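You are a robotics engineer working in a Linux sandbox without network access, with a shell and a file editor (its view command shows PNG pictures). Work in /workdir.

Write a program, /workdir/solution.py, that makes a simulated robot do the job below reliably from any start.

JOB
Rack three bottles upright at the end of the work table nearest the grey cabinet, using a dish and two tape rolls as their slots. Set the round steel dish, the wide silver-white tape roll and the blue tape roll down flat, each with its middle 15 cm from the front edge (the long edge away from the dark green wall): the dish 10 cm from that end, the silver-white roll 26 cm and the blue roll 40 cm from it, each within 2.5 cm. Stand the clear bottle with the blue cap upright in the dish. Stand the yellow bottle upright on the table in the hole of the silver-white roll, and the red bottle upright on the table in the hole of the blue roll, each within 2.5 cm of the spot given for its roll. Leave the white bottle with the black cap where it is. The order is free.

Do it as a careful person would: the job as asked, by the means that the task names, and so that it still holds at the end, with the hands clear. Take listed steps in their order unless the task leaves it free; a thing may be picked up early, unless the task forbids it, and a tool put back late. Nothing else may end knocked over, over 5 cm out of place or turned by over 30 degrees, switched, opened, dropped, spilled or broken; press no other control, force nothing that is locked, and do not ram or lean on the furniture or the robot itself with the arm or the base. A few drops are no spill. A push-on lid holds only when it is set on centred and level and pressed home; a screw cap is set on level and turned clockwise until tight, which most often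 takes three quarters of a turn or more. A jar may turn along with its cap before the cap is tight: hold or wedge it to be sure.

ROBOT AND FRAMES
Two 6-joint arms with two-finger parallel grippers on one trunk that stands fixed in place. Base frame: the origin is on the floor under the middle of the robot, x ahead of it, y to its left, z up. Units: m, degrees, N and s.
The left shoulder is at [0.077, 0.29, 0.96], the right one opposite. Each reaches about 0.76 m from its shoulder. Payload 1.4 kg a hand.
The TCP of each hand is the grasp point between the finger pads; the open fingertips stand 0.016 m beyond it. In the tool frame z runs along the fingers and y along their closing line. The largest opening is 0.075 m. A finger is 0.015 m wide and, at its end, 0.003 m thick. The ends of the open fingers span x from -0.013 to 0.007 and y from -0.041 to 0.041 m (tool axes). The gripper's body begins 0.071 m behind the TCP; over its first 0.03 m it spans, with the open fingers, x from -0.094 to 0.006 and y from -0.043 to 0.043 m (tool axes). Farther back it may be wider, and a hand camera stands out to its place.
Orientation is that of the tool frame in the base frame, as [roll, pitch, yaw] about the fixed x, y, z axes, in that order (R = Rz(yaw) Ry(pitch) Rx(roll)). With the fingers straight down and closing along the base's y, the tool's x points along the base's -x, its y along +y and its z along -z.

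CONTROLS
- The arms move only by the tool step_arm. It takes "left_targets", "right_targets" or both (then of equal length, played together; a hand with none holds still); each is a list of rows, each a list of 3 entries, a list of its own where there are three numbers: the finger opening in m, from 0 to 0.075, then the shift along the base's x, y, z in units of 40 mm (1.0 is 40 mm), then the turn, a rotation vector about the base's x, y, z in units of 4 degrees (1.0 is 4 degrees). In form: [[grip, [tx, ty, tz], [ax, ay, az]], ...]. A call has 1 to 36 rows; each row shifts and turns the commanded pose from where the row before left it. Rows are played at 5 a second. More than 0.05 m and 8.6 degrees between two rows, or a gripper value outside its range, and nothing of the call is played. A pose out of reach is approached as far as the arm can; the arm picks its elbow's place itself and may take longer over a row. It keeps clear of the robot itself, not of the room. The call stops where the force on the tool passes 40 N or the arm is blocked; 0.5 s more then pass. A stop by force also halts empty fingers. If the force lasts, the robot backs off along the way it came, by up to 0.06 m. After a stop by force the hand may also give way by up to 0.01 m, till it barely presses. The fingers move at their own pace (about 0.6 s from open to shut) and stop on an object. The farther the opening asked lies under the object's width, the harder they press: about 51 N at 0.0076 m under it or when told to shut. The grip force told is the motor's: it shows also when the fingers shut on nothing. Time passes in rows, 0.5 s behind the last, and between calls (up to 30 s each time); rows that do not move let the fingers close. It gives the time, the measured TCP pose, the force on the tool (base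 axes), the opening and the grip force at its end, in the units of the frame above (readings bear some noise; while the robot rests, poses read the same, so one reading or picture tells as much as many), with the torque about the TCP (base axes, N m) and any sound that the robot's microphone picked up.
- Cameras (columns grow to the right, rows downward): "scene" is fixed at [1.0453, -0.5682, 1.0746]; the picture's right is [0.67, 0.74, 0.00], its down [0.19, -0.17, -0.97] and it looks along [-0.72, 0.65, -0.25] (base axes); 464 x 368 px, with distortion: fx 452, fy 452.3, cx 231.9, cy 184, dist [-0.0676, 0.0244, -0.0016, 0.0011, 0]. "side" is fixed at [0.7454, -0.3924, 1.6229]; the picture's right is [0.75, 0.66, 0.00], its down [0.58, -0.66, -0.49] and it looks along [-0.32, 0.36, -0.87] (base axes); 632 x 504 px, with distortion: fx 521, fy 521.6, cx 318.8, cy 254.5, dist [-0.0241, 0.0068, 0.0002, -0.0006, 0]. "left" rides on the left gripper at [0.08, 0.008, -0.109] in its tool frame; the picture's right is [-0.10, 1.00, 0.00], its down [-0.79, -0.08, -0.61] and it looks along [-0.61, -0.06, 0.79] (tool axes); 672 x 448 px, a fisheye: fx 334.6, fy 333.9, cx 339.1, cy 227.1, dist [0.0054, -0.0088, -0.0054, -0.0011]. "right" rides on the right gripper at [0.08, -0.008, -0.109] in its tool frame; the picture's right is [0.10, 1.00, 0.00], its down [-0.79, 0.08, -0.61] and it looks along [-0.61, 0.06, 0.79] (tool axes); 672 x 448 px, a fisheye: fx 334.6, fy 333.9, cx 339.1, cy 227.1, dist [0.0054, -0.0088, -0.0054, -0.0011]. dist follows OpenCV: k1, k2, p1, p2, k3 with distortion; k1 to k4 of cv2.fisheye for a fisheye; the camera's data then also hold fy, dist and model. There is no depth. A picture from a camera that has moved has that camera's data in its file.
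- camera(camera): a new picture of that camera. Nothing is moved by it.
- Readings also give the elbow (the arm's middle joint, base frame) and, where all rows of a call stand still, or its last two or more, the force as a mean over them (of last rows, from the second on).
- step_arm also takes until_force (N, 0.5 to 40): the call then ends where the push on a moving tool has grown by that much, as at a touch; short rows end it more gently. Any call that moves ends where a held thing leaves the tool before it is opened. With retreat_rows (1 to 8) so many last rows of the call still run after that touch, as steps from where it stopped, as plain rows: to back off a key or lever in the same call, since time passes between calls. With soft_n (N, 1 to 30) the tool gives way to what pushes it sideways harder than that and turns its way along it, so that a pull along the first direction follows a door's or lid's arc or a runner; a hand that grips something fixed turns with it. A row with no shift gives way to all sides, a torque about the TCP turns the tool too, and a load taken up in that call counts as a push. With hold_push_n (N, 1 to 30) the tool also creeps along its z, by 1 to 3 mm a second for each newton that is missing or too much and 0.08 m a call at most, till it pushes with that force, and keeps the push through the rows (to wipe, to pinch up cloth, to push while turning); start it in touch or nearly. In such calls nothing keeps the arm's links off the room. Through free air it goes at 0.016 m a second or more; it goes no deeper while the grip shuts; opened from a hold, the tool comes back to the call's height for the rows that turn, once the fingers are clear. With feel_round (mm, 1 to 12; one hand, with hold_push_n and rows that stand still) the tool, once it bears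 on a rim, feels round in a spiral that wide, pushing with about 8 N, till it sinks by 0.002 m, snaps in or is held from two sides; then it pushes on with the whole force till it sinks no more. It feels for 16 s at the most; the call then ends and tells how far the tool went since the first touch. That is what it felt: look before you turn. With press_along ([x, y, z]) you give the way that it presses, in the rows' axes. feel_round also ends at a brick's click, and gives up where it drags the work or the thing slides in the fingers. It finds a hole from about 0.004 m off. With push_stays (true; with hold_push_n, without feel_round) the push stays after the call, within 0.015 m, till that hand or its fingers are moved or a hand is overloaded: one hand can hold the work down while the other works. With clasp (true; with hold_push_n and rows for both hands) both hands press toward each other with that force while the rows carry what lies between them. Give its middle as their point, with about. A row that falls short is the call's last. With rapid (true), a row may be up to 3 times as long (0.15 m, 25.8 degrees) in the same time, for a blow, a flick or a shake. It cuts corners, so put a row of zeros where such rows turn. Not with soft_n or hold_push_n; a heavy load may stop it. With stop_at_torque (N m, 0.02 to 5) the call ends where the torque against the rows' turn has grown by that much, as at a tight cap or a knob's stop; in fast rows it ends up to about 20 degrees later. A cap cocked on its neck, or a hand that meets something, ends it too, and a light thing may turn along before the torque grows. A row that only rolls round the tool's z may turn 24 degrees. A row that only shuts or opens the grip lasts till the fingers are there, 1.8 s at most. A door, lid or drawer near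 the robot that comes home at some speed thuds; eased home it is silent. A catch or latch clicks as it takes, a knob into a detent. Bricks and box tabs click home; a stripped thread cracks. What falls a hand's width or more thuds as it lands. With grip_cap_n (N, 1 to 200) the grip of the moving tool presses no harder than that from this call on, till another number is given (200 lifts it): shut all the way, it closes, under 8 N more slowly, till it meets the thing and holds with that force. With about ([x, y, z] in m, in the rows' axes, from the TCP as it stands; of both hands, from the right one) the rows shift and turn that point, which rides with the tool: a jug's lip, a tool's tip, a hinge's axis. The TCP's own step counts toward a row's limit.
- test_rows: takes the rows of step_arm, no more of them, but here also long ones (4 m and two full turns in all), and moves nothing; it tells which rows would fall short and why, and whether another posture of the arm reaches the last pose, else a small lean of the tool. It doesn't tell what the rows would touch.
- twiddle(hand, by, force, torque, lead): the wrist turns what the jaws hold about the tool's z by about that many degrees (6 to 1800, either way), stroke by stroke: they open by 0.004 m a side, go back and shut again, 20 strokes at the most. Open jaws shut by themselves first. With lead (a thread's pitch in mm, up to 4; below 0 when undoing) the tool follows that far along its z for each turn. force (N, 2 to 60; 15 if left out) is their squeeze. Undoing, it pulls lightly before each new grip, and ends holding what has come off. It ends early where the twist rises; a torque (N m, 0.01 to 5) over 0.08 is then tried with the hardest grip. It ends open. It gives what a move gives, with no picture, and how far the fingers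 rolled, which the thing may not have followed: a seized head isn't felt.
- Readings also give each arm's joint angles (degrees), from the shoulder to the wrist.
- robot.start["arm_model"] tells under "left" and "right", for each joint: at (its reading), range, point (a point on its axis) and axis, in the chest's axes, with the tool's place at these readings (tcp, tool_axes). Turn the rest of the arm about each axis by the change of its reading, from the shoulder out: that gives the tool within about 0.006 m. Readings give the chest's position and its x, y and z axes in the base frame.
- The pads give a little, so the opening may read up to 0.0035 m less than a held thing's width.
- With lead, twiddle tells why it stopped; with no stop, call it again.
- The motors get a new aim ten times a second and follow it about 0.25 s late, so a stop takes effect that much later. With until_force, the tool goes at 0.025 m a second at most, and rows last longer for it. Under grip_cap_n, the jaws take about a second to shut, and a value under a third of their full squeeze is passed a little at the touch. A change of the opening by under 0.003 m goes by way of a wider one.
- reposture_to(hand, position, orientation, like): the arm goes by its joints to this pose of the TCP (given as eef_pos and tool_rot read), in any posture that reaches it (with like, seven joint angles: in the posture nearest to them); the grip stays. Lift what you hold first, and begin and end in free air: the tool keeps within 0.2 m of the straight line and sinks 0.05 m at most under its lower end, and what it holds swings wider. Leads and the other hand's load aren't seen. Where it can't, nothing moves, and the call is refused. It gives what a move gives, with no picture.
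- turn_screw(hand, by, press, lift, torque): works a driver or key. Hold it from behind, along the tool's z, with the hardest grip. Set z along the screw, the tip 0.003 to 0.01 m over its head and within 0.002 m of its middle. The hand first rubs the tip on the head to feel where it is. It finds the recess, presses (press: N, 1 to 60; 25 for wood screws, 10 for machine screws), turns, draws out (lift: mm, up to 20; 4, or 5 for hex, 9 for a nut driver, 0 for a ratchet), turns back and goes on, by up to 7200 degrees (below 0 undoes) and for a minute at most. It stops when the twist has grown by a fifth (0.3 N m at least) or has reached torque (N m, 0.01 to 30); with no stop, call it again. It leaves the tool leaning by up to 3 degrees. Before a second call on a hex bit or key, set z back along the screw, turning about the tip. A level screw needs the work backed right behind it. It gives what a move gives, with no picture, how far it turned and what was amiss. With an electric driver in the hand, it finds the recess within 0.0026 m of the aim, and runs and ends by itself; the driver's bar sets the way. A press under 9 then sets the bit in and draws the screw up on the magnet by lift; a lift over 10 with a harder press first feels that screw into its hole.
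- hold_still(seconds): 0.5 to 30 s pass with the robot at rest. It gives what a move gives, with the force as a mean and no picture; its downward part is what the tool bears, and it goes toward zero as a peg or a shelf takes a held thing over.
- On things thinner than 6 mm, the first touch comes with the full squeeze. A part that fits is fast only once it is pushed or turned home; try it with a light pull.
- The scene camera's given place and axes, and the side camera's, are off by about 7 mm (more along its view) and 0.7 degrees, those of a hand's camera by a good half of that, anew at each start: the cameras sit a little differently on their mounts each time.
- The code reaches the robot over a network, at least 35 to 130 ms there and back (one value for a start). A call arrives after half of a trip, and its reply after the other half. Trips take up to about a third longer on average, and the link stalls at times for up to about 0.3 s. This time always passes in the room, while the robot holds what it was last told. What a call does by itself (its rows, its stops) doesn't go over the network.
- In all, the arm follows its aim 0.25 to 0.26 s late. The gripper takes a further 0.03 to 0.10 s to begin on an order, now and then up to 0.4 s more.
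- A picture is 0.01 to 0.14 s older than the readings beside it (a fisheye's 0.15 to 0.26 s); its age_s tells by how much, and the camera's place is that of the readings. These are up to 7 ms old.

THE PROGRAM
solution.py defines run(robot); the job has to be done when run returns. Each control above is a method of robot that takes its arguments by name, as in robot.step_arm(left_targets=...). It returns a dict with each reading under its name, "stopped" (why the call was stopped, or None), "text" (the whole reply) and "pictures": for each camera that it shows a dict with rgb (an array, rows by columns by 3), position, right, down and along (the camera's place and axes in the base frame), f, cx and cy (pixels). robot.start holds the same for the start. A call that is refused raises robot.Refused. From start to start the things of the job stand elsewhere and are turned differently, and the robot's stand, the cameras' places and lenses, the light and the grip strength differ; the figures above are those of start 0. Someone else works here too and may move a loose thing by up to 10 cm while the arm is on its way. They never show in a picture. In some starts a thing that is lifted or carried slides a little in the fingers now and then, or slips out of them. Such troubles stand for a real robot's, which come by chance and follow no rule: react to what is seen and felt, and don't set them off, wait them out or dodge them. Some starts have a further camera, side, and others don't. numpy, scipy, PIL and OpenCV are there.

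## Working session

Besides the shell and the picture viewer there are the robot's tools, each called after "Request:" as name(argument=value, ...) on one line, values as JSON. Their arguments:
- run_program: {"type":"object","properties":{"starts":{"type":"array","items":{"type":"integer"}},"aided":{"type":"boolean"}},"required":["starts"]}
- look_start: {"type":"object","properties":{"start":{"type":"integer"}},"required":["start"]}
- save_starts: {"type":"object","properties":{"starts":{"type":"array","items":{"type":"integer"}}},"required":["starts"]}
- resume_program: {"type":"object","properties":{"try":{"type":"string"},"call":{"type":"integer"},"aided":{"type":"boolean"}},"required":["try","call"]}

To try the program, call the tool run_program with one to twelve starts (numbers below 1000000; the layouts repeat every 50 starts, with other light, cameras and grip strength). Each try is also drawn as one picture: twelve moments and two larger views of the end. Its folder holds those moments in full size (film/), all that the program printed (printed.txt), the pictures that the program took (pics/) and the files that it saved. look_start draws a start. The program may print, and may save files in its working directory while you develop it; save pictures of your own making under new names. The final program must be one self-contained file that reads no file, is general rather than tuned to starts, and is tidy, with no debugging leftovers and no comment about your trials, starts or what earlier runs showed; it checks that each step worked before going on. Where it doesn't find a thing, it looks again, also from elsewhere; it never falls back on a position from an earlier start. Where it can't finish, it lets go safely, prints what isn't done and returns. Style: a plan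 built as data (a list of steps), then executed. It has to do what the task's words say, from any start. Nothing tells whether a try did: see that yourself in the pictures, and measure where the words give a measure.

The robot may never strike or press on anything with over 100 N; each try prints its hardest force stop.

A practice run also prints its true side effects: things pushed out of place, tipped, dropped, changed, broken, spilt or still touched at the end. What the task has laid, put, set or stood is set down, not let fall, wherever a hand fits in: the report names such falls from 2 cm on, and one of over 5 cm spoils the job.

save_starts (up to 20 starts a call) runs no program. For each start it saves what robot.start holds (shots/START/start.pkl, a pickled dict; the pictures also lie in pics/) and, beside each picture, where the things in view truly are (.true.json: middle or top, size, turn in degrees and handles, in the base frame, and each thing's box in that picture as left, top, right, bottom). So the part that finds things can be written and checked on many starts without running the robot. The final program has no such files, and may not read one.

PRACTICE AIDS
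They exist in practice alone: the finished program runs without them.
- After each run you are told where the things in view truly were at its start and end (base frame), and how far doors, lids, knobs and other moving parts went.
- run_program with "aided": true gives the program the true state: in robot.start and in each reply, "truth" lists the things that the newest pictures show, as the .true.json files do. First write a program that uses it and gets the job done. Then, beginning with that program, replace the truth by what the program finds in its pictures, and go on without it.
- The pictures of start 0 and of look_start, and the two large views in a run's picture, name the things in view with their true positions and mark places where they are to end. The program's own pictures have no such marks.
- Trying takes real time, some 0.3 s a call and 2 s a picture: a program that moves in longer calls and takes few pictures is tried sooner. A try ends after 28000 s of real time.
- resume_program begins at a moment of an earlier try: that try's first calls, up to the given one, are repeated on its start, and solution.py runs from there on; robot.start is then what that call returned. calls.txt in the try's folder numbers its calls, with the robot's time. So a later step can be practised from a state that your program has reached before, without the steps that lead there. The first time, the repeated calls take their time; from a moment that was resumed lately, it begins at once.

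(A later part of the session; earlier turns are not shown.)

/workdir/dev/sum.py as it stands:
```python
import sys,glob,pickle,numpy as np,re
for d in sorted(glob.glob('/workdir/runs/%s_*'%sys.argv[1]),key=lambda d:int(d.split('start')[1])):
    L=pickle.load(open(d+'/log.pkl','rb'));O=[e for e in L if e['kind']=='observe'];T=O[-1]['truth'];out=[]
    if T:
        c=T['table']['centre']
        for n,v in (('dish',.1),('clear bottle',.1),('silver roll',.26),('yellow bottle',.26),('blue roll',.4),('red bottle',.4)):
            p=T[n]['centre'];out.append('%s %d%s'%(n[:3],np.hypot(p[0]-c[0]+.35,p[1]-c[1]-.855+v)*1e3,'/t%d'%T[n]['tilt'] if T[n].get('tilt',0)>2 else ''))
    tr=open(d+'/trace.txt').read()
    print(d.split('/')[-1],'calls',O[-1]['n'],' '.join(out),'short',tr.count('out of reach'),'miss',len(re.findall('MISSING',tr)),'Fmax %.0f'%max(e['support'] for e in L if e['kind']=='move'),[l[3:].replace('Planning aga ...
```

Request:
run_program(starts=[19,24,25,26,27,28], aided=true)

```text
start 19: the program ran to its end; ended at 370 s after 195 calls; force stops 0; side effects: none; picture: runs/010_start19/film.png
truly, at the start (base frame, m): steel parts dish middle [0.515, -0.11, 0.781], turned -90.0 degrees; work table middle [0.83, -0.425, 0.38], turned -90.0 degrees; distilled water bottle middle [0.424, 0.198, 0.844], turned 79.0 degrees; stock parts dish top [0.515, -0.11, 0.774], turned -90.0 degrees; duct tape middle [0.4, -0.25, 0.784], turned -90.0 degrees; guitar polish bottle middle [0.397, 0.012, 0.824], turned 105.0 degrees; masking tape middle [0.53, -0.26, 0.772], turned -90.0 degrees; string cleaner bottle middle [0.402, -0.13, 0.824], turned 104.0 degrees; bottle cap middle [0.424, 0.198, 0.923], turned 79.0 degrees; bottle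 cap middle [0.45, -0.38, 0.883], turned -90.0 degrees; bottle cap middle [0.397, 0.012, 0.883], turned 105.0 degrees; fret polish bottle middle [0.45, -0.38, 0.824], turned -90.0 degrees; bottle cap middle [0.402, -0.13, 0.883], turned 104.0 degrees
truly, at the end (base frame, m): steel parts dish middle [0.483, 0.325, 0.781], turned -21.0 degrees; work table middle [0.83, -0.425, 0.38], turned -90.0 degrees; distilled water bottle middle [0.489, 0.323, 0.858], turned 134.0 degrees; stock parts dish top [0.483, 0.325, 0.774], turned -21.0 degrees; duct tape middle [0.487, 0.169, 0.784], turned -57.0 degrees; guitar polish bottle middle [0.491, 0.169, 0.824], turned 135.0 degrees; masking tape middle [0.482, 0.027, 0.772], turned -76.0 degrees; string cleaner bottle middle [0.484, 0.029, 0.824], turned 119.0 degrees; bottle cap middle [0.489, 0.323, 0.937], turned 134.0 degrees; bottle cap middle [0.491, 0.169, 0.883], turned 135.0 degrees; bottle cap middle [0.45, -0.38, 0.883], turned -90.0 degrees; fret polish bottle middle [0.45, -0.38, 0.824], turned -90.0 degrees; bottle cap middle [0.484, 0.029, 0.883], turned 119.0 degrees; old string coil middle [0.65, 0.295, 0.762], turned -90.0 degrees
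truly, parts that move: tuner power button slides from 0 (shut) to 2 (open) mm: -0 at the start, -0 to -0 on the way, -0 at the end; capo lever turns from 0 (shut) to 30 (open) degrees: -0 at the start, -0 to -0 on the way, -0 at the end; winder chuck turns from 0 (shut) to 360 (open) degrees: -0 at the start, -0 to -0 on the way, -0 at the end; sanitiser lid turns from 0 (shut) to 100 (open) degrees: -0 at the start, -0 to -0 on the way, -0 at the end; winder direction switch slides from -2 (shut) to 2 (open) mm: -2 at the start, -2 to -2 on the way, -2 at the end
49 Planning again: TEST DROP of clear bottle at 0.38 tilt 32
195 All three bottles are racked.

start 24: the program ran to its end; ended at 482 s after 241 calls; force stops 0; side effects: none; picture: runs/010_start24/film.png
truly, at the start (base frame, m): steel parts dish middle [0.508, -0.087, 0.781], turned -92.0 degrees; work table middle [0.83, -0.425, 0.38], turned -90.0 degrees; distilled water bottle middle [0.383, 0.062, 0.844], turned 119.0 degrees; stock parts dish top [0.508, -0.087, 0.774], turned -92.0 degrees; duct tape middle [0.4, -0.25, 0.784], turned -90.0 degrees; guitar polish bottle middle [0.375, -0.02, 0.824], turned -90.0 degrees; masking tape middle [0.53, -0.26, 0.772], turned -90.0 degrees; string cleaner bottle middle [0.384, -0.088, 0.824], turned -176.0 degrees; bottle cap middle [0.383, 0.062, 0.923], turned 119.0 degrees; bottle cap middle [0.384, -0.088, 0.883], turned -176.0 degrees; bottle cap middle [0.375, -0.02, 0.883], turned -90.0 degrees; bottle cap middle [0.45, -0.38, 0.883], turned -90.0 degrees; fret polish bottle middle [0.45, -0.38, 0.824], turned -90.0 degrees; bench tuner middle [0.66, 0.075, 0.777], turned -82.0 degrees; tuner power button middle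 [0.689, 0.043, 0.795], slid to -0.0 (shut 0.0, open 0.002); old string coil middle [0.68, 0.195, 0.762], turned -90.0 degrees
truly, at the end (base frame, m): steel parts dish middle [0.486, 0.327, 0.781], turned -21.0 degrees; work table middle [0.83, -0.425, 0.38], turned -90.0 degrees; distilled water bottle middle [0.505, 0.33, 0.858], turned 58.0 degrees; stock parts dish top [0.486, 0.327, 0.774], turned -21.0 degrees; duct tape middle [0.481, 0.171, 0.784], turned -64.0 degrees; guitar polish bottle middle [0.489, 0.181, 0.824], turned -48.0 degrees; masking tape middle [0.481, 0.028, 0.772], turned -88.0 degrees; string cleaner bottle middle [0.485, 0.028, 0.824], turned -164.0 degrees; bottle cap middle [0.505, 0.33, 0.937], turned 58.0 degrees; bottle cap middle [0.489, 0.181, 0.883], turned -48.0 degrees; bottle cap middle [0.45, -0.38, 0.883], turned -90.0 degrees; fret polish bottle middle [0.45, -0.38, 0.824], turned -90.0 degrees; bottle cap middle [0.485, 0.028, 0.883], turned -164.0 degrees; old string coil middle [0.65, 0.295, 0.762], turned -90.0 degrees; old string coil middle [0.68, 0.195, 0.762], turned -90.0 degrees
truly, parts that move: tuner power button slides from 0 (shut) to 2 (open) mm: -0 at the start, -0 to -0 on the way, -0 at the end; capo lever turns from 0 (shut) to 30 (open) degrees: -0 at the start, -0 to -0 on the way, -0 at the end; winder chuck turns from 0 (shut) to 360 (open) degrees: -0 at the start, -0 to -0 on the way, -0 at the end; sanitiser lid turns from 0 (shut) to 100 (open) degrees: -0 at the start, -0 to -0 on the way, -0 at the end
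44 Planning again: the left arm stopped in row 11 (left hand): the held thing left the tool; the commanded pose is now the measured one
124 Planning again: TEST DROP of yellow bottle at 0.19 tilt 31
241 All three bottles are racked.

start 25: the program ran to its end; ended at 419 s after 219 calls; force stops 0; side effects: none; picture: runs/010_start25/film.png
truly, at the start (base frame, m): steel parts dish middle [0.465, -0.16, 0.781], turned -90.0 degrees; work table middle [0.78, -0.475, 0.38], turned -90.0 degrees; distilled water bottle middle [0.367, 0.136, 0.844], turned 136.0 degrees; stock parts dish top [0.465, -0.16, 0.774], turned -90.0 degrees; duct tape middle [0.35, -0.3, 0.784], turned -90.0 degrees; guitar polish bottle middle [0.356, -0.047, 0.824], turned 82.0 degrees; masking tape middle [0.48, -0.31, 0.772], turned -90.0 degrees; string cleaner bottle middle [0.301, -0.135, 0.824], turned 6.0 degrees; bottle cap middle [0.367, 0.136, 0.923], turned 136.0 degrees; bottle cap middle [0.356, -0.047, 0.883], turned 82.0 degrees; bottle cap middle [0.4, -0.43, 0.883], turned -90.0 degrees; fret polish bottle middle [0.4, -0.43, 0.824], turned -90.0 degrees; bottle cap middle [0.301, -0.135, 0.883], turned 6.0 degrees; bench tuner middle [0.61, 0.025, 0.777], turned -82.0 degrees; old string coil middle [0.63, 0.145, 0.762], turned -90.0 degrees; old string coil middle [0.6, 0.245, 0.762], turned -90.0 degrees
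truly, at the end (base frame, m): steel parts dish middle [0.428, 0.283, 0.781], turned -113.0 degrees; work table middle [0.78, -0.475, 0.38], turned -90.0 degrees; distilled water bottle middle [0.428, 0.281, 0.858], turned 133.0 degrees; stock parts dish top [0.428, 0.283, 0.774], turned -113.0 degrees; duct tape middle [0.426, 0.121, 0.784], turned -48.0 degrees; guitar polish bottle middle [0.427, 0.119, 0.824], turned 98.0 degrees; masking tape middle [0.429, -0.02, 0.772], turned -41.0 degrees; string cleaner bottle middle [0.433, -0.017, 0.824], turned 11.0 degrees; bottle cap middle [0.428, 0.281, 0.937], turned 133.0 degrees; bottle cap middle [0.427, 0.119, 0.883], turned 98.0 degrees; bottle cap middle [0.4, -0.43, 0.883], turned -90.0 degrees; fret polish bottle middle [0.4, -0.43, 0.824], turned -90.0 degrees; bottle cap middle [0.433, -0.017, 0.883], turned 11.0 degrees; old string coil middle [0.6, 0.245, 0.762], turned -90.0 degrees; old string coil middle [0.63, 0.145, 0.762], turned -90.0 degrees
truly, parts that move: tuner power button slides from 0 (shut) to 2 (open) mm: -0 at the start, -0 to -0 on the way, -0 at the end; capo lever turns from 0 (shut) to 30 (open) degrees: -0 at the start, -0 to -0 on the way, -0 at the end; winder chuck turns from 0 (shut) to 360 (open) degrees: -0 at the start, -0 to -0 on the way, -0 at the end; sanitiser lid turns from 0 (shut) to 100 (open) degrees: -0 at the start, -0 to -0 on the way, -0 at the end; sanitiser start button slides from 0 (shut) to 1 (open) mm: -0 at the start, -0 to -0 on the way, -0 at the end
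17 Planning again: the left arm stopped in row 9 (left hand): the held thing left the tool; the commanded pose is now the measured one
35 Planning again: the left arm stopped in row 16 (left hand): the held thing left the tool; the commanded pose is now the measured one
83 Planning again: TEST DROP of clear bottle at 0.26 tilt 31
219 All three bottles are racked.

start 26: the program ran to its end; ended at 348 s after 188 calls; force stops 0; side effects: none; picture: runs/010_start26/film.png
truly, at the start (base frame, m): steel parts dish middle [0.465, -0.06, 0.781], turned -90.0 degrees; work table middle [0.78, -0.375, 0.38], turned -90.0 degrees; distilled water bottle middle [0.316, 0.127, 0.844], turned -5.0 degrees; stock parts dish top [0.465, -0.06, 0.774], turned -90.0 degrees; duct tape middle [0.35, -0.2, 0.784], turned -90.0 degrees; guitar polish bottle middle [0.351, 0.022, 0.824], turned 11.0 degrees; masking tape middle [0.48, -0.21, 0.772], turned -90.0 degrees; string cleaner bottle middle [0.322, -0.056, 0.824], turned 48.0 degrees; bottle cap middle [0.316, 0.127, 0.923], turned -5.0 degrees; bottle cap middle [0.351, 0.022, 0.883], turned 11.0 degrees; bottle cap middle [0.4, -0.33, 0.883], turned -90.0 degrees; bottle cap middle [0.322, -0.056, 0.883], turned 48.0 degrees; fret polish bottle middle [0.4, -0.33, 0.824], turned -90.0 degrees; bench tuner middle [0.61, 0.125, 0.777], turned -82.0 degrees; tuner power button middle [0.639, 0.093, 0.795], slid to -0.0 (shut 0.0, open 0.002); old string coil middle [0.63, 0.245, 0.762], turned -90.0 degrees
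truly, at the end (base frame, m): steel parts dish middle [0.435, 0.377, 0.781], turned -16.0 degrees; work table middle [0.78, -0.375, 0.38], turned -90.0 degrees; distilled water bottle middle [0.434, 0.375, 0.858], turned 13.0 degrees; stock parts dish top [0.435, 0.377, 0.774], turned -16.0 degrees; duct tape middle [0.43, 0.218, 0.784], turned -41.0 degrees; guitar polish bottle middle [0.433, 0.218, 0.824], turned 70.0 degrees; masking tape middle [0.43, 0.08, 0.772], turned -88.0 degrees; string cleaner bottle middle [0.431, 0.08, 0.824], turned 78.0 degrees; bottle cap middle [0.434, 0.375, 0.937], turned 13.0 degrees; bottle cap middle [0.433, 0.218, 0.883], turned 70.0 degrees; bottle cap middle [0.431, 0.08, 0.883], turned 78.0 degrees; bottle cap middle [0.4, -0.33, 0.883], turned -90.0 degrees; fret polish bottle middle [0.4, -0.33, 0.824], turned -90.0 degrees; old string coil middle [0.6, 0.345, 0.762], turned -90.0 degrees; old string coil middle [0.63, 0.245, 0.762], turned -90.0 degrees; bench tuner middle [0.61, 0.125, 0.777], turned -82.0 degrees
truly, parts that move: tuner power button slides from 0 (shut) to 2 (open) mm: -0 at the start, -0 to -0 on the way, -0 at the end; capo lever turns from 0 (shut) to 30 (open) degrees: -0 at the start, -0 to -0 on the way, -0 at the end; winder chuck turns from 0 (shut) to 360 (open) degrees: -0 at the start, -0 to -0 on the way, -0 at the end; sanitiser lid turns from 0 (shut) to 100 (open) degrees: -0 at the start, -0 to -0 on the way, -0 at the end; winder direction switch slides from -2 (shut) to 2 (open) mm: -2 at the start, -2 to -2 on the way, -2 at the end
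46 Planning again: TEST DROP of clear bottle at 0.22 tilt 30
52 Planning again: the clear bottle is not seen where it was expected
188 All three bottles are racked.

start 27: the program ran to its end; ended at 405 s after 194 calls; force stops 0; side effects: care bottle tipped; care bottle was dropped, not set down; picture: runs/010_start27/film.png
truly, at the start (base frame, m): steel parts dish middle [0.565, -0.11, 0.781], turned -90.0 degrees; work table middle [0.88, -0.425, 0.38], turned -90.0 degrees; distilled water bottle middle [0.415, 0.182, 0.844], turned 9.0 degrees; stock parts dish top [0.565, -0.11, 0.774], turned -90.0 degrees; duct tape middle [0.45, -0.25, 0.784], turned -90.0 degrees; guitar polish bottle middle [0.469, 0.021, 0.824], turned 1.0 degrees; masking tape middle [0.58, -0.26, 0.772], turned -90.0 degrees; string cleaner bottle middle [0.42, -0.094, 0.824], turned -153.0 degrees; bottle cap middle [0.415, 0.182, 0.923], turned 9.0 degrees; bottle cap middle [0.469, 0.021, 0.883], turned 1.0 degrees; bottle cap middle [0.5, -0.38, 0.883], turned -90.0 degrees; fret polish bottle middle [0.5, -0.38, 0.824], turned -90.0 degrees; bottle cap middle [0.42, -0.094, 0.883], turned -153.0 degrees; old string coil middle [0.7, 0.295, 0.762], turned -90.0 degrees; bench tuner middle [0.71, 0.075, 0.777], turned -82.0 degrees; old string coil middle [0.73, 0.195, 0.762], turned -90.0 degrees
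truly, at the end (base frame, m): steel parts dish middle [0.531, 0.329, 0.781], turned -62.0 degrees; work table middle [0.88, -0.425, 0.38], turned -90.0 degrees; distilled water bottle middle [0.53, 0.33, 0.858], turned 24.0 degrees; stock parts dish top [0.531, 0.329, 0.774], turned -62.0 degrees; duct tape middle [0.53, 0.168, 0.784], turned -33.0 degrees; guitar polish bottle middle [0.531, 0.165, 0.824], turned -14.0 degrees; masking tape middle [0.534, 0.027, 0.772], turned -89.0 degrees; string cleaner bottle middle [0.184, 0.067, 0.067], turned -128.0 degrees; bottle cap middle [0.531, 0.165, 0.883], turned -14.0 degrees; bottle cap middle [0.53, 0.33, 0.937], turned 24.0 degrees; bottle cap middle [0.5, -0.38, 0.883], turned -90.0 degrees; tuner power button middle [0.739, 0.043, 0.795], slid to -0.0 (shut 0.0, open 0.002); bench tuner middle [0.71, 0.075, 0.777], turned -82.0 degrees; fret polish bottle middle [0.5, -0.38, 0.824], turned -90.0 degrees
truly, parts that move: tuner power button slides from 0 (shut) to 2 (open) mm: -0 at the start, -0 to -0 on the way, -0 at the end; winder chuck turns from 0 (shut) to 360 (open) degrees: -0 at the start, -0 to -0 on the way, -0 at the end; capo lever turns from 0 (shut) to 30 (open) degrees: -0 at the start, -0 to -0 on the way, -0 at the end; sanitiser lid turns from 0 (shut) to 100 (open) degrees: -0 at the start, -0 to -0 on the way, -0 at the end; sanitiser start button slides from 0 (shut) to 1 (open) mm: -0 at the start, -0 to -0 on the way, -0 at the end
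10 Planning again: the silver roll is not seen where it was expected
165 Planning again: TEST DROP of red bottle at 0.17 tilt 29
194 Not done: red bottle

start 28: the program ran to its end; ended at 623 s after 226 calls; force stops 7, the hardest at 40 N; side effects: none; picture: runs/010_start28/film.png
truly, at the start (base frame, m): steel parts dish middle [0.515, -0.11, 0.781], turned -90.0 degrees; work table middle [0.83, -0.425, 0.38], turned -90.0 degrees; distilled water bottle middle [0.379, 0.119, 0.844], turned -70.0 degrees; stock parts dish top [0.515, -0.11, 0.774], turned -90.0 degrees; duct tape middle [0.391, -0.277, 0.784], turned -97.0 degrees; guitar polish bottle middle [0.397, -0.044, 0.824], turned -172.0 degrees; masking tape middle [0.53, -0.26, 0.772], turned -90.0 degrees; string cleaner bottle middle [0.393, -0.143, 0.824], turned 35.0 degrees; bottle cap middle [0.379, 0.119, 0.923], turned -70.0 degrees; bottle cap middle [0.393, -0.143, 0.883], turned 35.0 degrees; bottle cap middle [0.397, -0.044, 0.883], turned -172.0 degrees; bottle cap middle [0.45, -0.38, 0.883], turned -90.0 degrees; fret polish bottle middle [0.45, -0.38, 0.824], turned -90.0 degrees; bench tuner middle [0.66, 0.075, 0.777], turned -82.0 degrees; old string coil middle [0.65, 0.295, 0.762], turned -90.0 degrees; old string coil middle [0.68, 0.195, 0.762], turned -90.0 degrees
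truly, at the end (base frame, m): steel parts dish middle [0.484, 0.326, 0.781], turned -31.0 degrees; work table middle [0.83, -0.425, 0.38], turned -90.0 degrees; distilled water bottle middle [0.482, 0.329, 0.858], turned -40.0 degrees; stock parts dish top [0.484, 0.326, 0.774], turned -31.0 degrees; duct tape middle [0.543, -0.006, 0.784], turned -68.0 degrees; guitar polish bottle middle [0.397, -0.044, 0.824], turned -172.0 degrees; masking tape middle [0.53, -0.26, 0.772], turned -90.0 degrees; string cleaner bottle middle [0.393, -0.143, 0.824], turned 35.0 degrees; bottle cap middle [0.397, -0.044, 0.883], turned -172.0 degrees; bench tuner middle [0.66, 0.075, 0.777], turned -82.0 degrees; tuner power button middle [0.689, 0.043, 0.795], slid to -0.0 (shut 0.0, open 0.002); bottle cap middle [0.393, -0.143, 0.883], turned 35.0 degrees; old string coil middle [0.68, 0.195, 0.762], turned -90.0 degrees; guitar pick middle [0.809, -0.02, 0.762], turned -60.0 degrees; bottle cap middle [0.482, 0.329, 0.937], turned -40.0 degrees; flat bit middle [0.809, 0.083, 0.763], turned -20.0 degrees
truly, parts that move: tuner power button slides from 0 (shut) to 2 (open) mm: -0 at the start, -0 to -0 on the way, -0 at the end; capo lever turns from 0 (shut) to 30 (open) degrees: -0 at the start, -0 to -0 on the way, -0 at the end; winder chuck turns from 0 (shut) to 360 (open) degrees: -0 at the start, -0 to -0 on the way, -0 at the end; sanitiser lid turns from 0 (shut) to 100 (open) degrees: -0 at the start, -0 to -0 on the way, -0 at the end
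62 Planning again: the silver roll is not seen where it was expected
73 Planning again: the silver roll is not seen where it was expected
84 Planning again: the silver roll is not seen where it was expected
95 Planning again: the silver roll is not seen where it was expected
108 Planning again: the silver roll is not seen where it was expected
119 Planning again: the silver roll is not seen where it was expected
130 Planning again: the silver roll is not seen where it was expected
141 Planning again: the silver roll is not seen where it was expected
152 Planning again: the silver roll is not seen where it was expected
163 Planning again: the silver roll is not seen where it was expected
174 Planning again: the silver roll is not seen where it was expected
195 Planning again: the right arm stopped in row 1 (right hand): the force on the tool passed its limit at 40 N (the readings are from after the stop); the commanded pose is now the measured one
215 Planning again: the right arm stopped in row 11 (right hand): the force on the tool passed its limit at 40 N (the readings are from after the stop); the commanded pose is now the measured one
216 Planning again: the right arm stopped in row 4 (right hand): the force on the tool passed its limit at 40 N (the readings are from after the stop); the commanded pose is now the measured one
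217 Planning again: the right arm stopped in row 4 (right hand): the force on the tool passed its limit at 40 N (the readings are from after the stop); the commanded pose is now the measured one
218 Planning again: the right arm stopped in row 4 (right hand): the force on the tool passed its limit at 40 N (the readings are from after the stop); the commanded pose is now the measured one
226 Not done: silver roll, blue roll, yellow bottle, red bottle
```

```bash
cd /workdir && python3 dev/sum.py 010; for s in 19 24 25 26 27 28; do echo == $s; sed -n '/TEST DROP/,$p' runs/010_start$s/trace.txt | grep -E 'STEP|!!' | cut -c1-150; done
```

```text
010_start19 calls 195 dis 5 cle 11 sil 7 yel 11 blu 3 red 4 short 0 miss 0 Fmax 4 ['TEST DROP of clear bottle at 0.38 tilt 32']
010_start24 calls 241 dis 6 cle 25 sil 1 yel 14 blu 2 red 5 short 0 miss 0 Fmax 4 ['the left arm stopped in row 11 (left hand): the held thing left the to', 'TEST DROP of yellow bottle at 0.19 tilt 31']
010_start25 calls 219 dis 3 cle 2 sil 4 yel 3 blu 1 red 4 short 0 miss 0 Fmax 7 ['the left arm stopped in row 9 (left hand): the held thing left the too', 'the left arm stopped in row 16 (left hand): the held thing left the to', 'TEST DROP of clear bottle at 0.26 tilt 31']
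010_start26 calls 188 dis 5 cle 6 sil 2 yel 3 blu 0 red 0 short 1 miss 0 Fmax 6 ['TEST DROP of clear bottle at 0.22 tilt 30', 'the clear bottle is not seen where it was expected']
010_start27 calls 194 dis 1 cle 0 sil 2 yel 5 blu 4 red 347/t90 short 0 miss 18 Fmax 5 ['the silver roll is not seen where it was expected', 'TEST DROP of red bottle at 0.17 tilt 29', 'Not done: red bottle']
010_start28 calls 214 dis 5 cle 2 sil 187 yel 229 blu 294 red 193 short 0 miss 5 Fmax 4 ['the silver roll is not seen where it was expected', 'the silver roll is not seen where it was expected', 'the silver roll is not seen where it was expected', 'the silver roll is not seen where it was expected', 'the silver roll is not seen where it was expected', 'the silver roll is not seen where it was expected', 'the silver roll is not seen where it was expected', 'the silver roll is not seen where it was expected', 'the silver roll is not seen where it was expected', 'the silver roll is not seen where it was expected', 'the silver roll is not seen where it was expected', 'the right arm stopped in row 1 (right hand): the force on the tool pas', 'the right arm stopped in row 11 (right hand): the force on the tool pa', 'the right arm stopped in row 4 (right hand): the force on the tool pas', 'the right arm stopped in row 4 (right hand): the force on the tool pas', 'the right arm stopped in row 4 (right hand): the force on the tool pas', 'Not done: silver roll, blue roll, yellow bottle, red bottle']
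== 19
!! Planning again: TEST DROP of clear bottle at 0.38 tilt 32
STEP clear bottle left (0.15, 0.1) p-70 y59 o75
STEP silver roll right (0.15, 0.26) p40 y-15 o55
STEP yellow bottle left (0.15, 0.26) p10 y-45 o75
STEP blue roll right (0.15, 0.4) p10 y0 o52
STEP red bottle right (0.15, 0.4) p19 y29 o75
!! All three bottles are racked.
== 24
!! Planning again: TEST DROP of yellow bottle at 0.19 tilt 31
STEP yellow bottle right (0.17, 0.5) p84 y0 o68
STEP yellow bottle right (0.15, 0.26) p84 y75 o50
STEP blue roll right (0.15, 0.4) p10 y0 o52
STEP red bottle left (0.15, 0.4) p19 y-45 o75
!! All three bottles are racked.
== 25
!! Planning again: TEST DROP of clear bottle at 0.26 tilt 31
STEP clear bottle left (0.15, 0.1) p10 y0 o66
STEP silver roll right (0.15, 0.26) p19 y14 o55
STEP yellow bottle left (0.15, 0.26) p10 y-45 o75
STEP blue roll right (0.15, 0.4) p10 y0 o52
STEP red bottle right (0.15, 0.4) p10 y29 o75
!! All three bottles are racked.
== 26
!! Planning again: TEST DROP of clear bottle at 0.22 tilt 30
STEP clear bottle left (0.15, 0.1) p10 y-59 o66
!! Planning again: the clear bottle is not seen where it was expected
STEP clear bottle left (0.15, 0.1) p10 y0 o66
STEP silver roll left (0.15, 0.26) p29 y-59 o55
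STEP yellow bottle left (0.15, 0.26) p20 y-75 o75
STEP blue roll right (0.15, 0.4) p10 y0 o52
STEP red bottle left (0.15, 0.4) p10 y-59 o75
!! All three bottles are racked.
== 27
!! Planning again: TEST DROP of red bottle at 0.17 tilt 29
!! Not done: red bottle
== 28
```

```bash
cd /workdir && export OMP_NUM_THREADS=1 OPENBLAS_NUM_THREADS=1; head -4 runs/010_start28/trace.txt | cut -c1-230; awk '$1>=58 && $1<=75 || $1>=175 && $1<=200 || /STEP/' runs/010_start28/trace.txt | grep -v -E '^!!|err|LOOK (scene|side)' | cut -c1-220 | head -70;  python3 dev/replay.py 010_start28 "[0,62]" >/dev/null
```

```text
    0 LOOK scene 3.5s blu 1.0/0.85 | yel 0.9/0.88 | red 0.8/0.73 | cle 1.0/0.83 | whi 1.0/0.82 | sil 0.9/0.96 | dis 1.0/0.92 | tab 0.00
    0 LOOK side 0.4s blu 0.9/0.80 | yel 1.0/0.77 | red 0.8/0.64 | cle 0.6/0.97 | whi 0.9/0.83 | sil 0.8/0.92 | dis 1.0/0.75 | tab 0.00
    0 LOOK left 0.6s blu 0.6/0.58 e=-2,0,0 | yel 0.8/0.74 e=0,1,0 | red 1.0/0.72 e=-1,0,0 | cle 0.9/0.98 e=-1,1,0 | whi 0.4/0.63 e=-1,0,0 | sil 0.8/0.93 e=-1,1,0 | dis 0.2/0.67 e=-1,0,0 | tab 0.85
    0 LOOK right 5.1s blu 0.4/0.71 e=10,-1,0 | yel 0.1/0.33 e=0,1,0 | red 0.9/0.34 e=-1,0,0 | cle 1.0/0.29 e=-1,1,0 | whi 0.5/0.55 e=0,-12,0 | sil 0.8/0.50 e=-1,1,0 | dis 0.3/0.20 e=-1,0,0 | tab 0.58
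STEP dish left (0.15, 0.1) p18 y-15 o36
STEP clear bottle left (0.15, 0.1) p10 y-30 o66
STEP silver roll right (0.15, 0.26) p40 y-15 o55
   58 t=114.0 l n=15 d=[-238.8  179.3   19.2] p=[ 243.4  510.  1021.7] g=62.7/62.7 gf=0 F=[3.  2.6 1.8] 
   59 t=117.4 r n=13 d=[ 86.2 210.6  -1.2] p=[ 325.9 -303.6 1017.8] g=54.9/55.0 gf=0 F=[-4.2 -0.9 -3. ] 
   60 LOOK right 2.3s blu 0.5/0.66 e=1,1,0 | yel 1.0/0.45 e=-2,1,0 | red 0.9/0.37 e=-1,2,0 | whi 0.6/0.59 e=-1,0,0 | sil 1.0/0.80 e=-3,2,0 | tab 0.71
   61 t=123.1 r n=12 d=[  65.8  -19.9 -150.7] p=[ 394.3 -320.4  870. ] g=54.9/55.0 gf=0 F=[-0.9 -0.8  2.2] 
   62 LOOK right 1.4s blu 0.4/0.03 e=1,1,0 | red 0.5/0.02 e=-1,2,0 | whi 0.6/0.33 e=-1,0,0 | sil 0.9/0.32 e=-3,2,0 | tab 0.37
   63 t=128.6 r n=17 d=[ -3.5  -0.2 145.1] p=[ 390.6 -322.7 1006.3] g=54.9/55.0 gf=0 F=[ 0.5 -0.2 -2.8] 
   64 t=132.2 r n=14 d=[-142.9 -203.7   20.2] p=[ 247.6 -525.  1032.9] g=54.9/55.0 gf=0 F=[-1.9  4.1 -3.7] 
   65 t=135.8 l n=14 d=[  77.9 -240.7   -1.3] p=[ 317.1  267.2 1020.1] g=74.7/75.0 gf=0 F=[-3.6  0.9 -2.9] 
   68 LOOK left 0.4s blu 0.9/0.70 e=-1,1,0 | yel 1.0/0.73 e=-1,1,0 | red 0.9/0.70 e=-1,1,0 | cle 0.7/0.90 e=-1,1,0 | sil 0.2/1.00 e=-1,1,0 | dis 0.8/0.95 e=-1,1,0 | tab 0.88
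STEP silver roll right (0.15, 0.26) p40 y29 o55
   69 t=141.2 l n=14 d=[-73.  248.3   0.1] p=[ 246.2  513.5 1021.6] g=74.7/75.0 gf=0 F=[-2.7 -3.6 -3.1] 
   70 t=145.7 r n=19 d=[ 88.7 265.   -0.4] p=[ 334.5 -263.2 1031.4] g=54.9/55.0 gf=0 F=[-3.8 -1.3 -3.4] 
   71 LOOK right 1.3s blu 0.8/0.60 e=0,2,0 | yel 0.7/0.54 e=-1,1,0 | red 0.6/0.56 e=-1,2,0 | cle 0.8/0.54 e=-1,1,0 | whi 0.9/0.85 e=-3,2,0 | sil 1.0/0.87 e=-2,2,0 | dis 0.7/0.47 e=-1,1,0 | tab 0.58
   72 t=150.3 r n=11 d=[  46.    27.8 -163.1] p=[ 385.  -234.1  872.6] g=54.9/55.0 gf=0 F=[-0.6  0.3  2.4] 
   73 LOOK right 4.3s blu 0.5/0.52 e=11,-4,0 | yel 1.0/0.52 e=-16,7,0 | red 0.6/0.36 e=-16,6,0 | cle 0.8/0.62 e=-30,-34,0 | whi MISSING | sil 0.9/0.28 e=-2,2,0 | dis 0.4/0.69 e=-1,1,0 | tab 0.37
   74 t=158.7 r n=17 d=[ -4.1  -0.5 143.3] p=[ 377.7 -234.8 1006.8] g=54.9/55.0 gf=0 F=[ 0.5  0.  -2.7] 
   75 t=163.5 r n=20 d=[-127.2 -290.6   21.4] p=[ 251.6 -522.4 1033.1] g=54.9/55.0 gf=0 F=[-1.9  3.  -3. ] 
STEP silver roll right (0.15, 0.26) p40 y45 o55
STEP silver roll right (0.15, 0.26) p40 y-30 o55
STEP silver roll right (0.15, 0.26) p40 y59 o55
STEP silver roll right (0.15, 0.26) p40 y-45 o55
STEP silver roll right (0.15, 0.26) p40 y75 o55
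STEP silver roll right (0.15, 0.26) p40 y-59 o55
STEP silver roll right (0.15, 0.26) p40 y-75 o55
STEP silver roll right (0.15, 0.26) p40 y15 o55
STEP silver roll right (0.15, 0.26) p40 y89 o55
  175 t=503.8 r n=17 d=[ -3.9   0.7 141.7] p=[ 349.9 -285.7  991.9] g=54.9/55.0 gf=0 F=[-0.6  0.3 -2.4] 
  176 t=510.5 r n=30 d=[ -96.7 -238.7   38.3] p=[ 253.7 -522.1 1034.2] g=54.9/55.0 gf=0 F=[-1.8  3.1 -2.8] 
  177 t=514.1 l n=14 d=[  72.3 -253.6   -1.8] p=[ 315.8  264.5 1020.4] g=74.7/75.0 gf=0 F=[-3.5  1.1 -2.8] 
  180 LOOK left 2.0s blu 0.9/0.71 e=-2,2,0 | yel 1.0/0.76 e=-1,1,0 | red 0.9/0.66 e=0,2,0 | cle 0.7/0.89 e=-1,1,0 | sil 0.2/0.97 e=-2,1,0 | dis 0.8/0.94 e=-1,1,0 | tab 0.88
STEP silver roll right (0.2, 0.42) p10 y-75 o55
  181 t=523.4 l n=14 d=[-71.7 253.8  -0.1] p=[ 245.7  515.8 1020.4] g=74.7/75.0 gf=0 F=[-2.1 -3.7 -2.9] 
  182 t=527.4 r n=16 d=[ 88.5 296.1   0.5] p=[ 340.7 -228.1 1036.4] g=54.9/55.0 gf=0 F=[-3.4 -2.3 -3.2] 
  183 LOOK right 3.9s blu 1.0/0.83 e=-1,2,0 | red 0.3/0.54 e=-1,2,0 | whi 0.6/0.62 e=-2,1,0 | sil 1.0/0.86 e=-3,3,0 | tab 0.68
  184 t=534.7 r n=12 d=[  17.9  -48.6 -176.4] p=[ 362.2 -275.8  863.7] g=54.9/55.0 gf=0 F=[-0.4  1.3  1.8] 
  185 LOOK right 1.8s blu 1.0/0.47 e=-3,1,0 | whi 0.2/0.47 e=-2,1,0 | sil 0.9/0.88 e=-8,2,0 | tab 0.31
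  186 t=538.6 r n= 7 d=[-11.   -6.7   4.3] p=[ 350.2 -281.4  862.7] g=54.9/55.0 gf=0 F=[ 2.4  1.4 -0.3] 
  187 t=541.9 r n= 9 d=[  0.8   3.2 -52. ] p=[ 352.2 -279.5  815.1] g=54.9/55.0 gf=0 F=[-0.4 -0.1  1.9] 
  188 LOOK right 2.4s blu 0.9/0.46 e=-2,1,0 | sil 0.9/0.70 e=-8,1,0 | tab 0.42
  189 t=546.1 r n= 6 d=[-2.3 -2.7 -6.2] p=[ 350.3 -281.2  808.5] g=54.9/55.0 gf=0 F=[0.3 0.1 2. ] 
  190 t=547.7 r n= 3 d=[0. 0. 0.] p=[ 349.8 -281.5  808.4] g=20.7/0.0 gf=50 F=[-1.   0.2  2.4] 
  191 t=549.7 r n= 7 d=[ 5.4  0.2 32.2] p=[ 343.  -281.9  828.7] g=20.7/0.0 gf=51 F=[ 0.1 -0.2 -5.2] 
  193 LOOK right 1.1s blu 0.8/0.52 e=-3,1,0 | sil* 0.7/0.94 e=-13,1,0 tilt 0/1 | tab 0.17
  194 t=560.2 r n=30 d=[166.5 276.6  22.1] p=[550.6  12.2 869.4] g=20.7/0.0 gf=51 F=[-14.7 -10.2  -6.6] 
  195 t=561.9 r n= 9 d=[-37.7 -19.6 -10.3] p=[522.   -7.7 810.4] g=20.7/0.0 gf=51 F=[11.4  8.8  0.8] STOP stopped in row 1 (right hand): the force on the tool passed its limit at 40 N (the readings are from after the sto
  196 LOOK right 4.8s blu 0.9/0.55 e=-2,2,0 | yel 0.3/0.95 e=-1,1,0 | whi 0.3/0.67 e=-2,1,0 | sil* 0.7/0.96 e=-1,4,-11 tilt 2/0 | tab 0.00
  197 t=570.0 r n=11 d=[-9.5 10.5 47.6] p=[522.6   5.2 856.1] g=20.7/0.0 gf=51 F=[ 8.1  4.2 -2.1] [stops so far: 1, the hardest at 40 N]
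  198 LOOK right 3.6s blu 0.7/0.72 e=-2,3,0 | yel 0.4/0.44 e=-1,1,0 | red 0.3/0.45 e=-1,2,0 | whi 0.9/0.78 e=-2,1,0 | sil* 0.7/0.95 e=0,8,-3 tilt 3/3 | tab 0.00
  199 t=575.7 r n= 7 d=[ -9.  -10.4  -9.7] p=[525.1   4.7 850.3] g=20.7/0.0 gf=51 F=[ 5.5  3.9 -3.4] [stops so far: 1, the hardest at 40 N]
  200 t=577.7 r n= 7 d=[-16.4  -3.4   1. ] p=[510.7   0.6 846.2] g=20.7/0.0 gf=51 F=[ 8.2  4.9 -3.6] [stops so far: 1, the hardest at 40 N]
```

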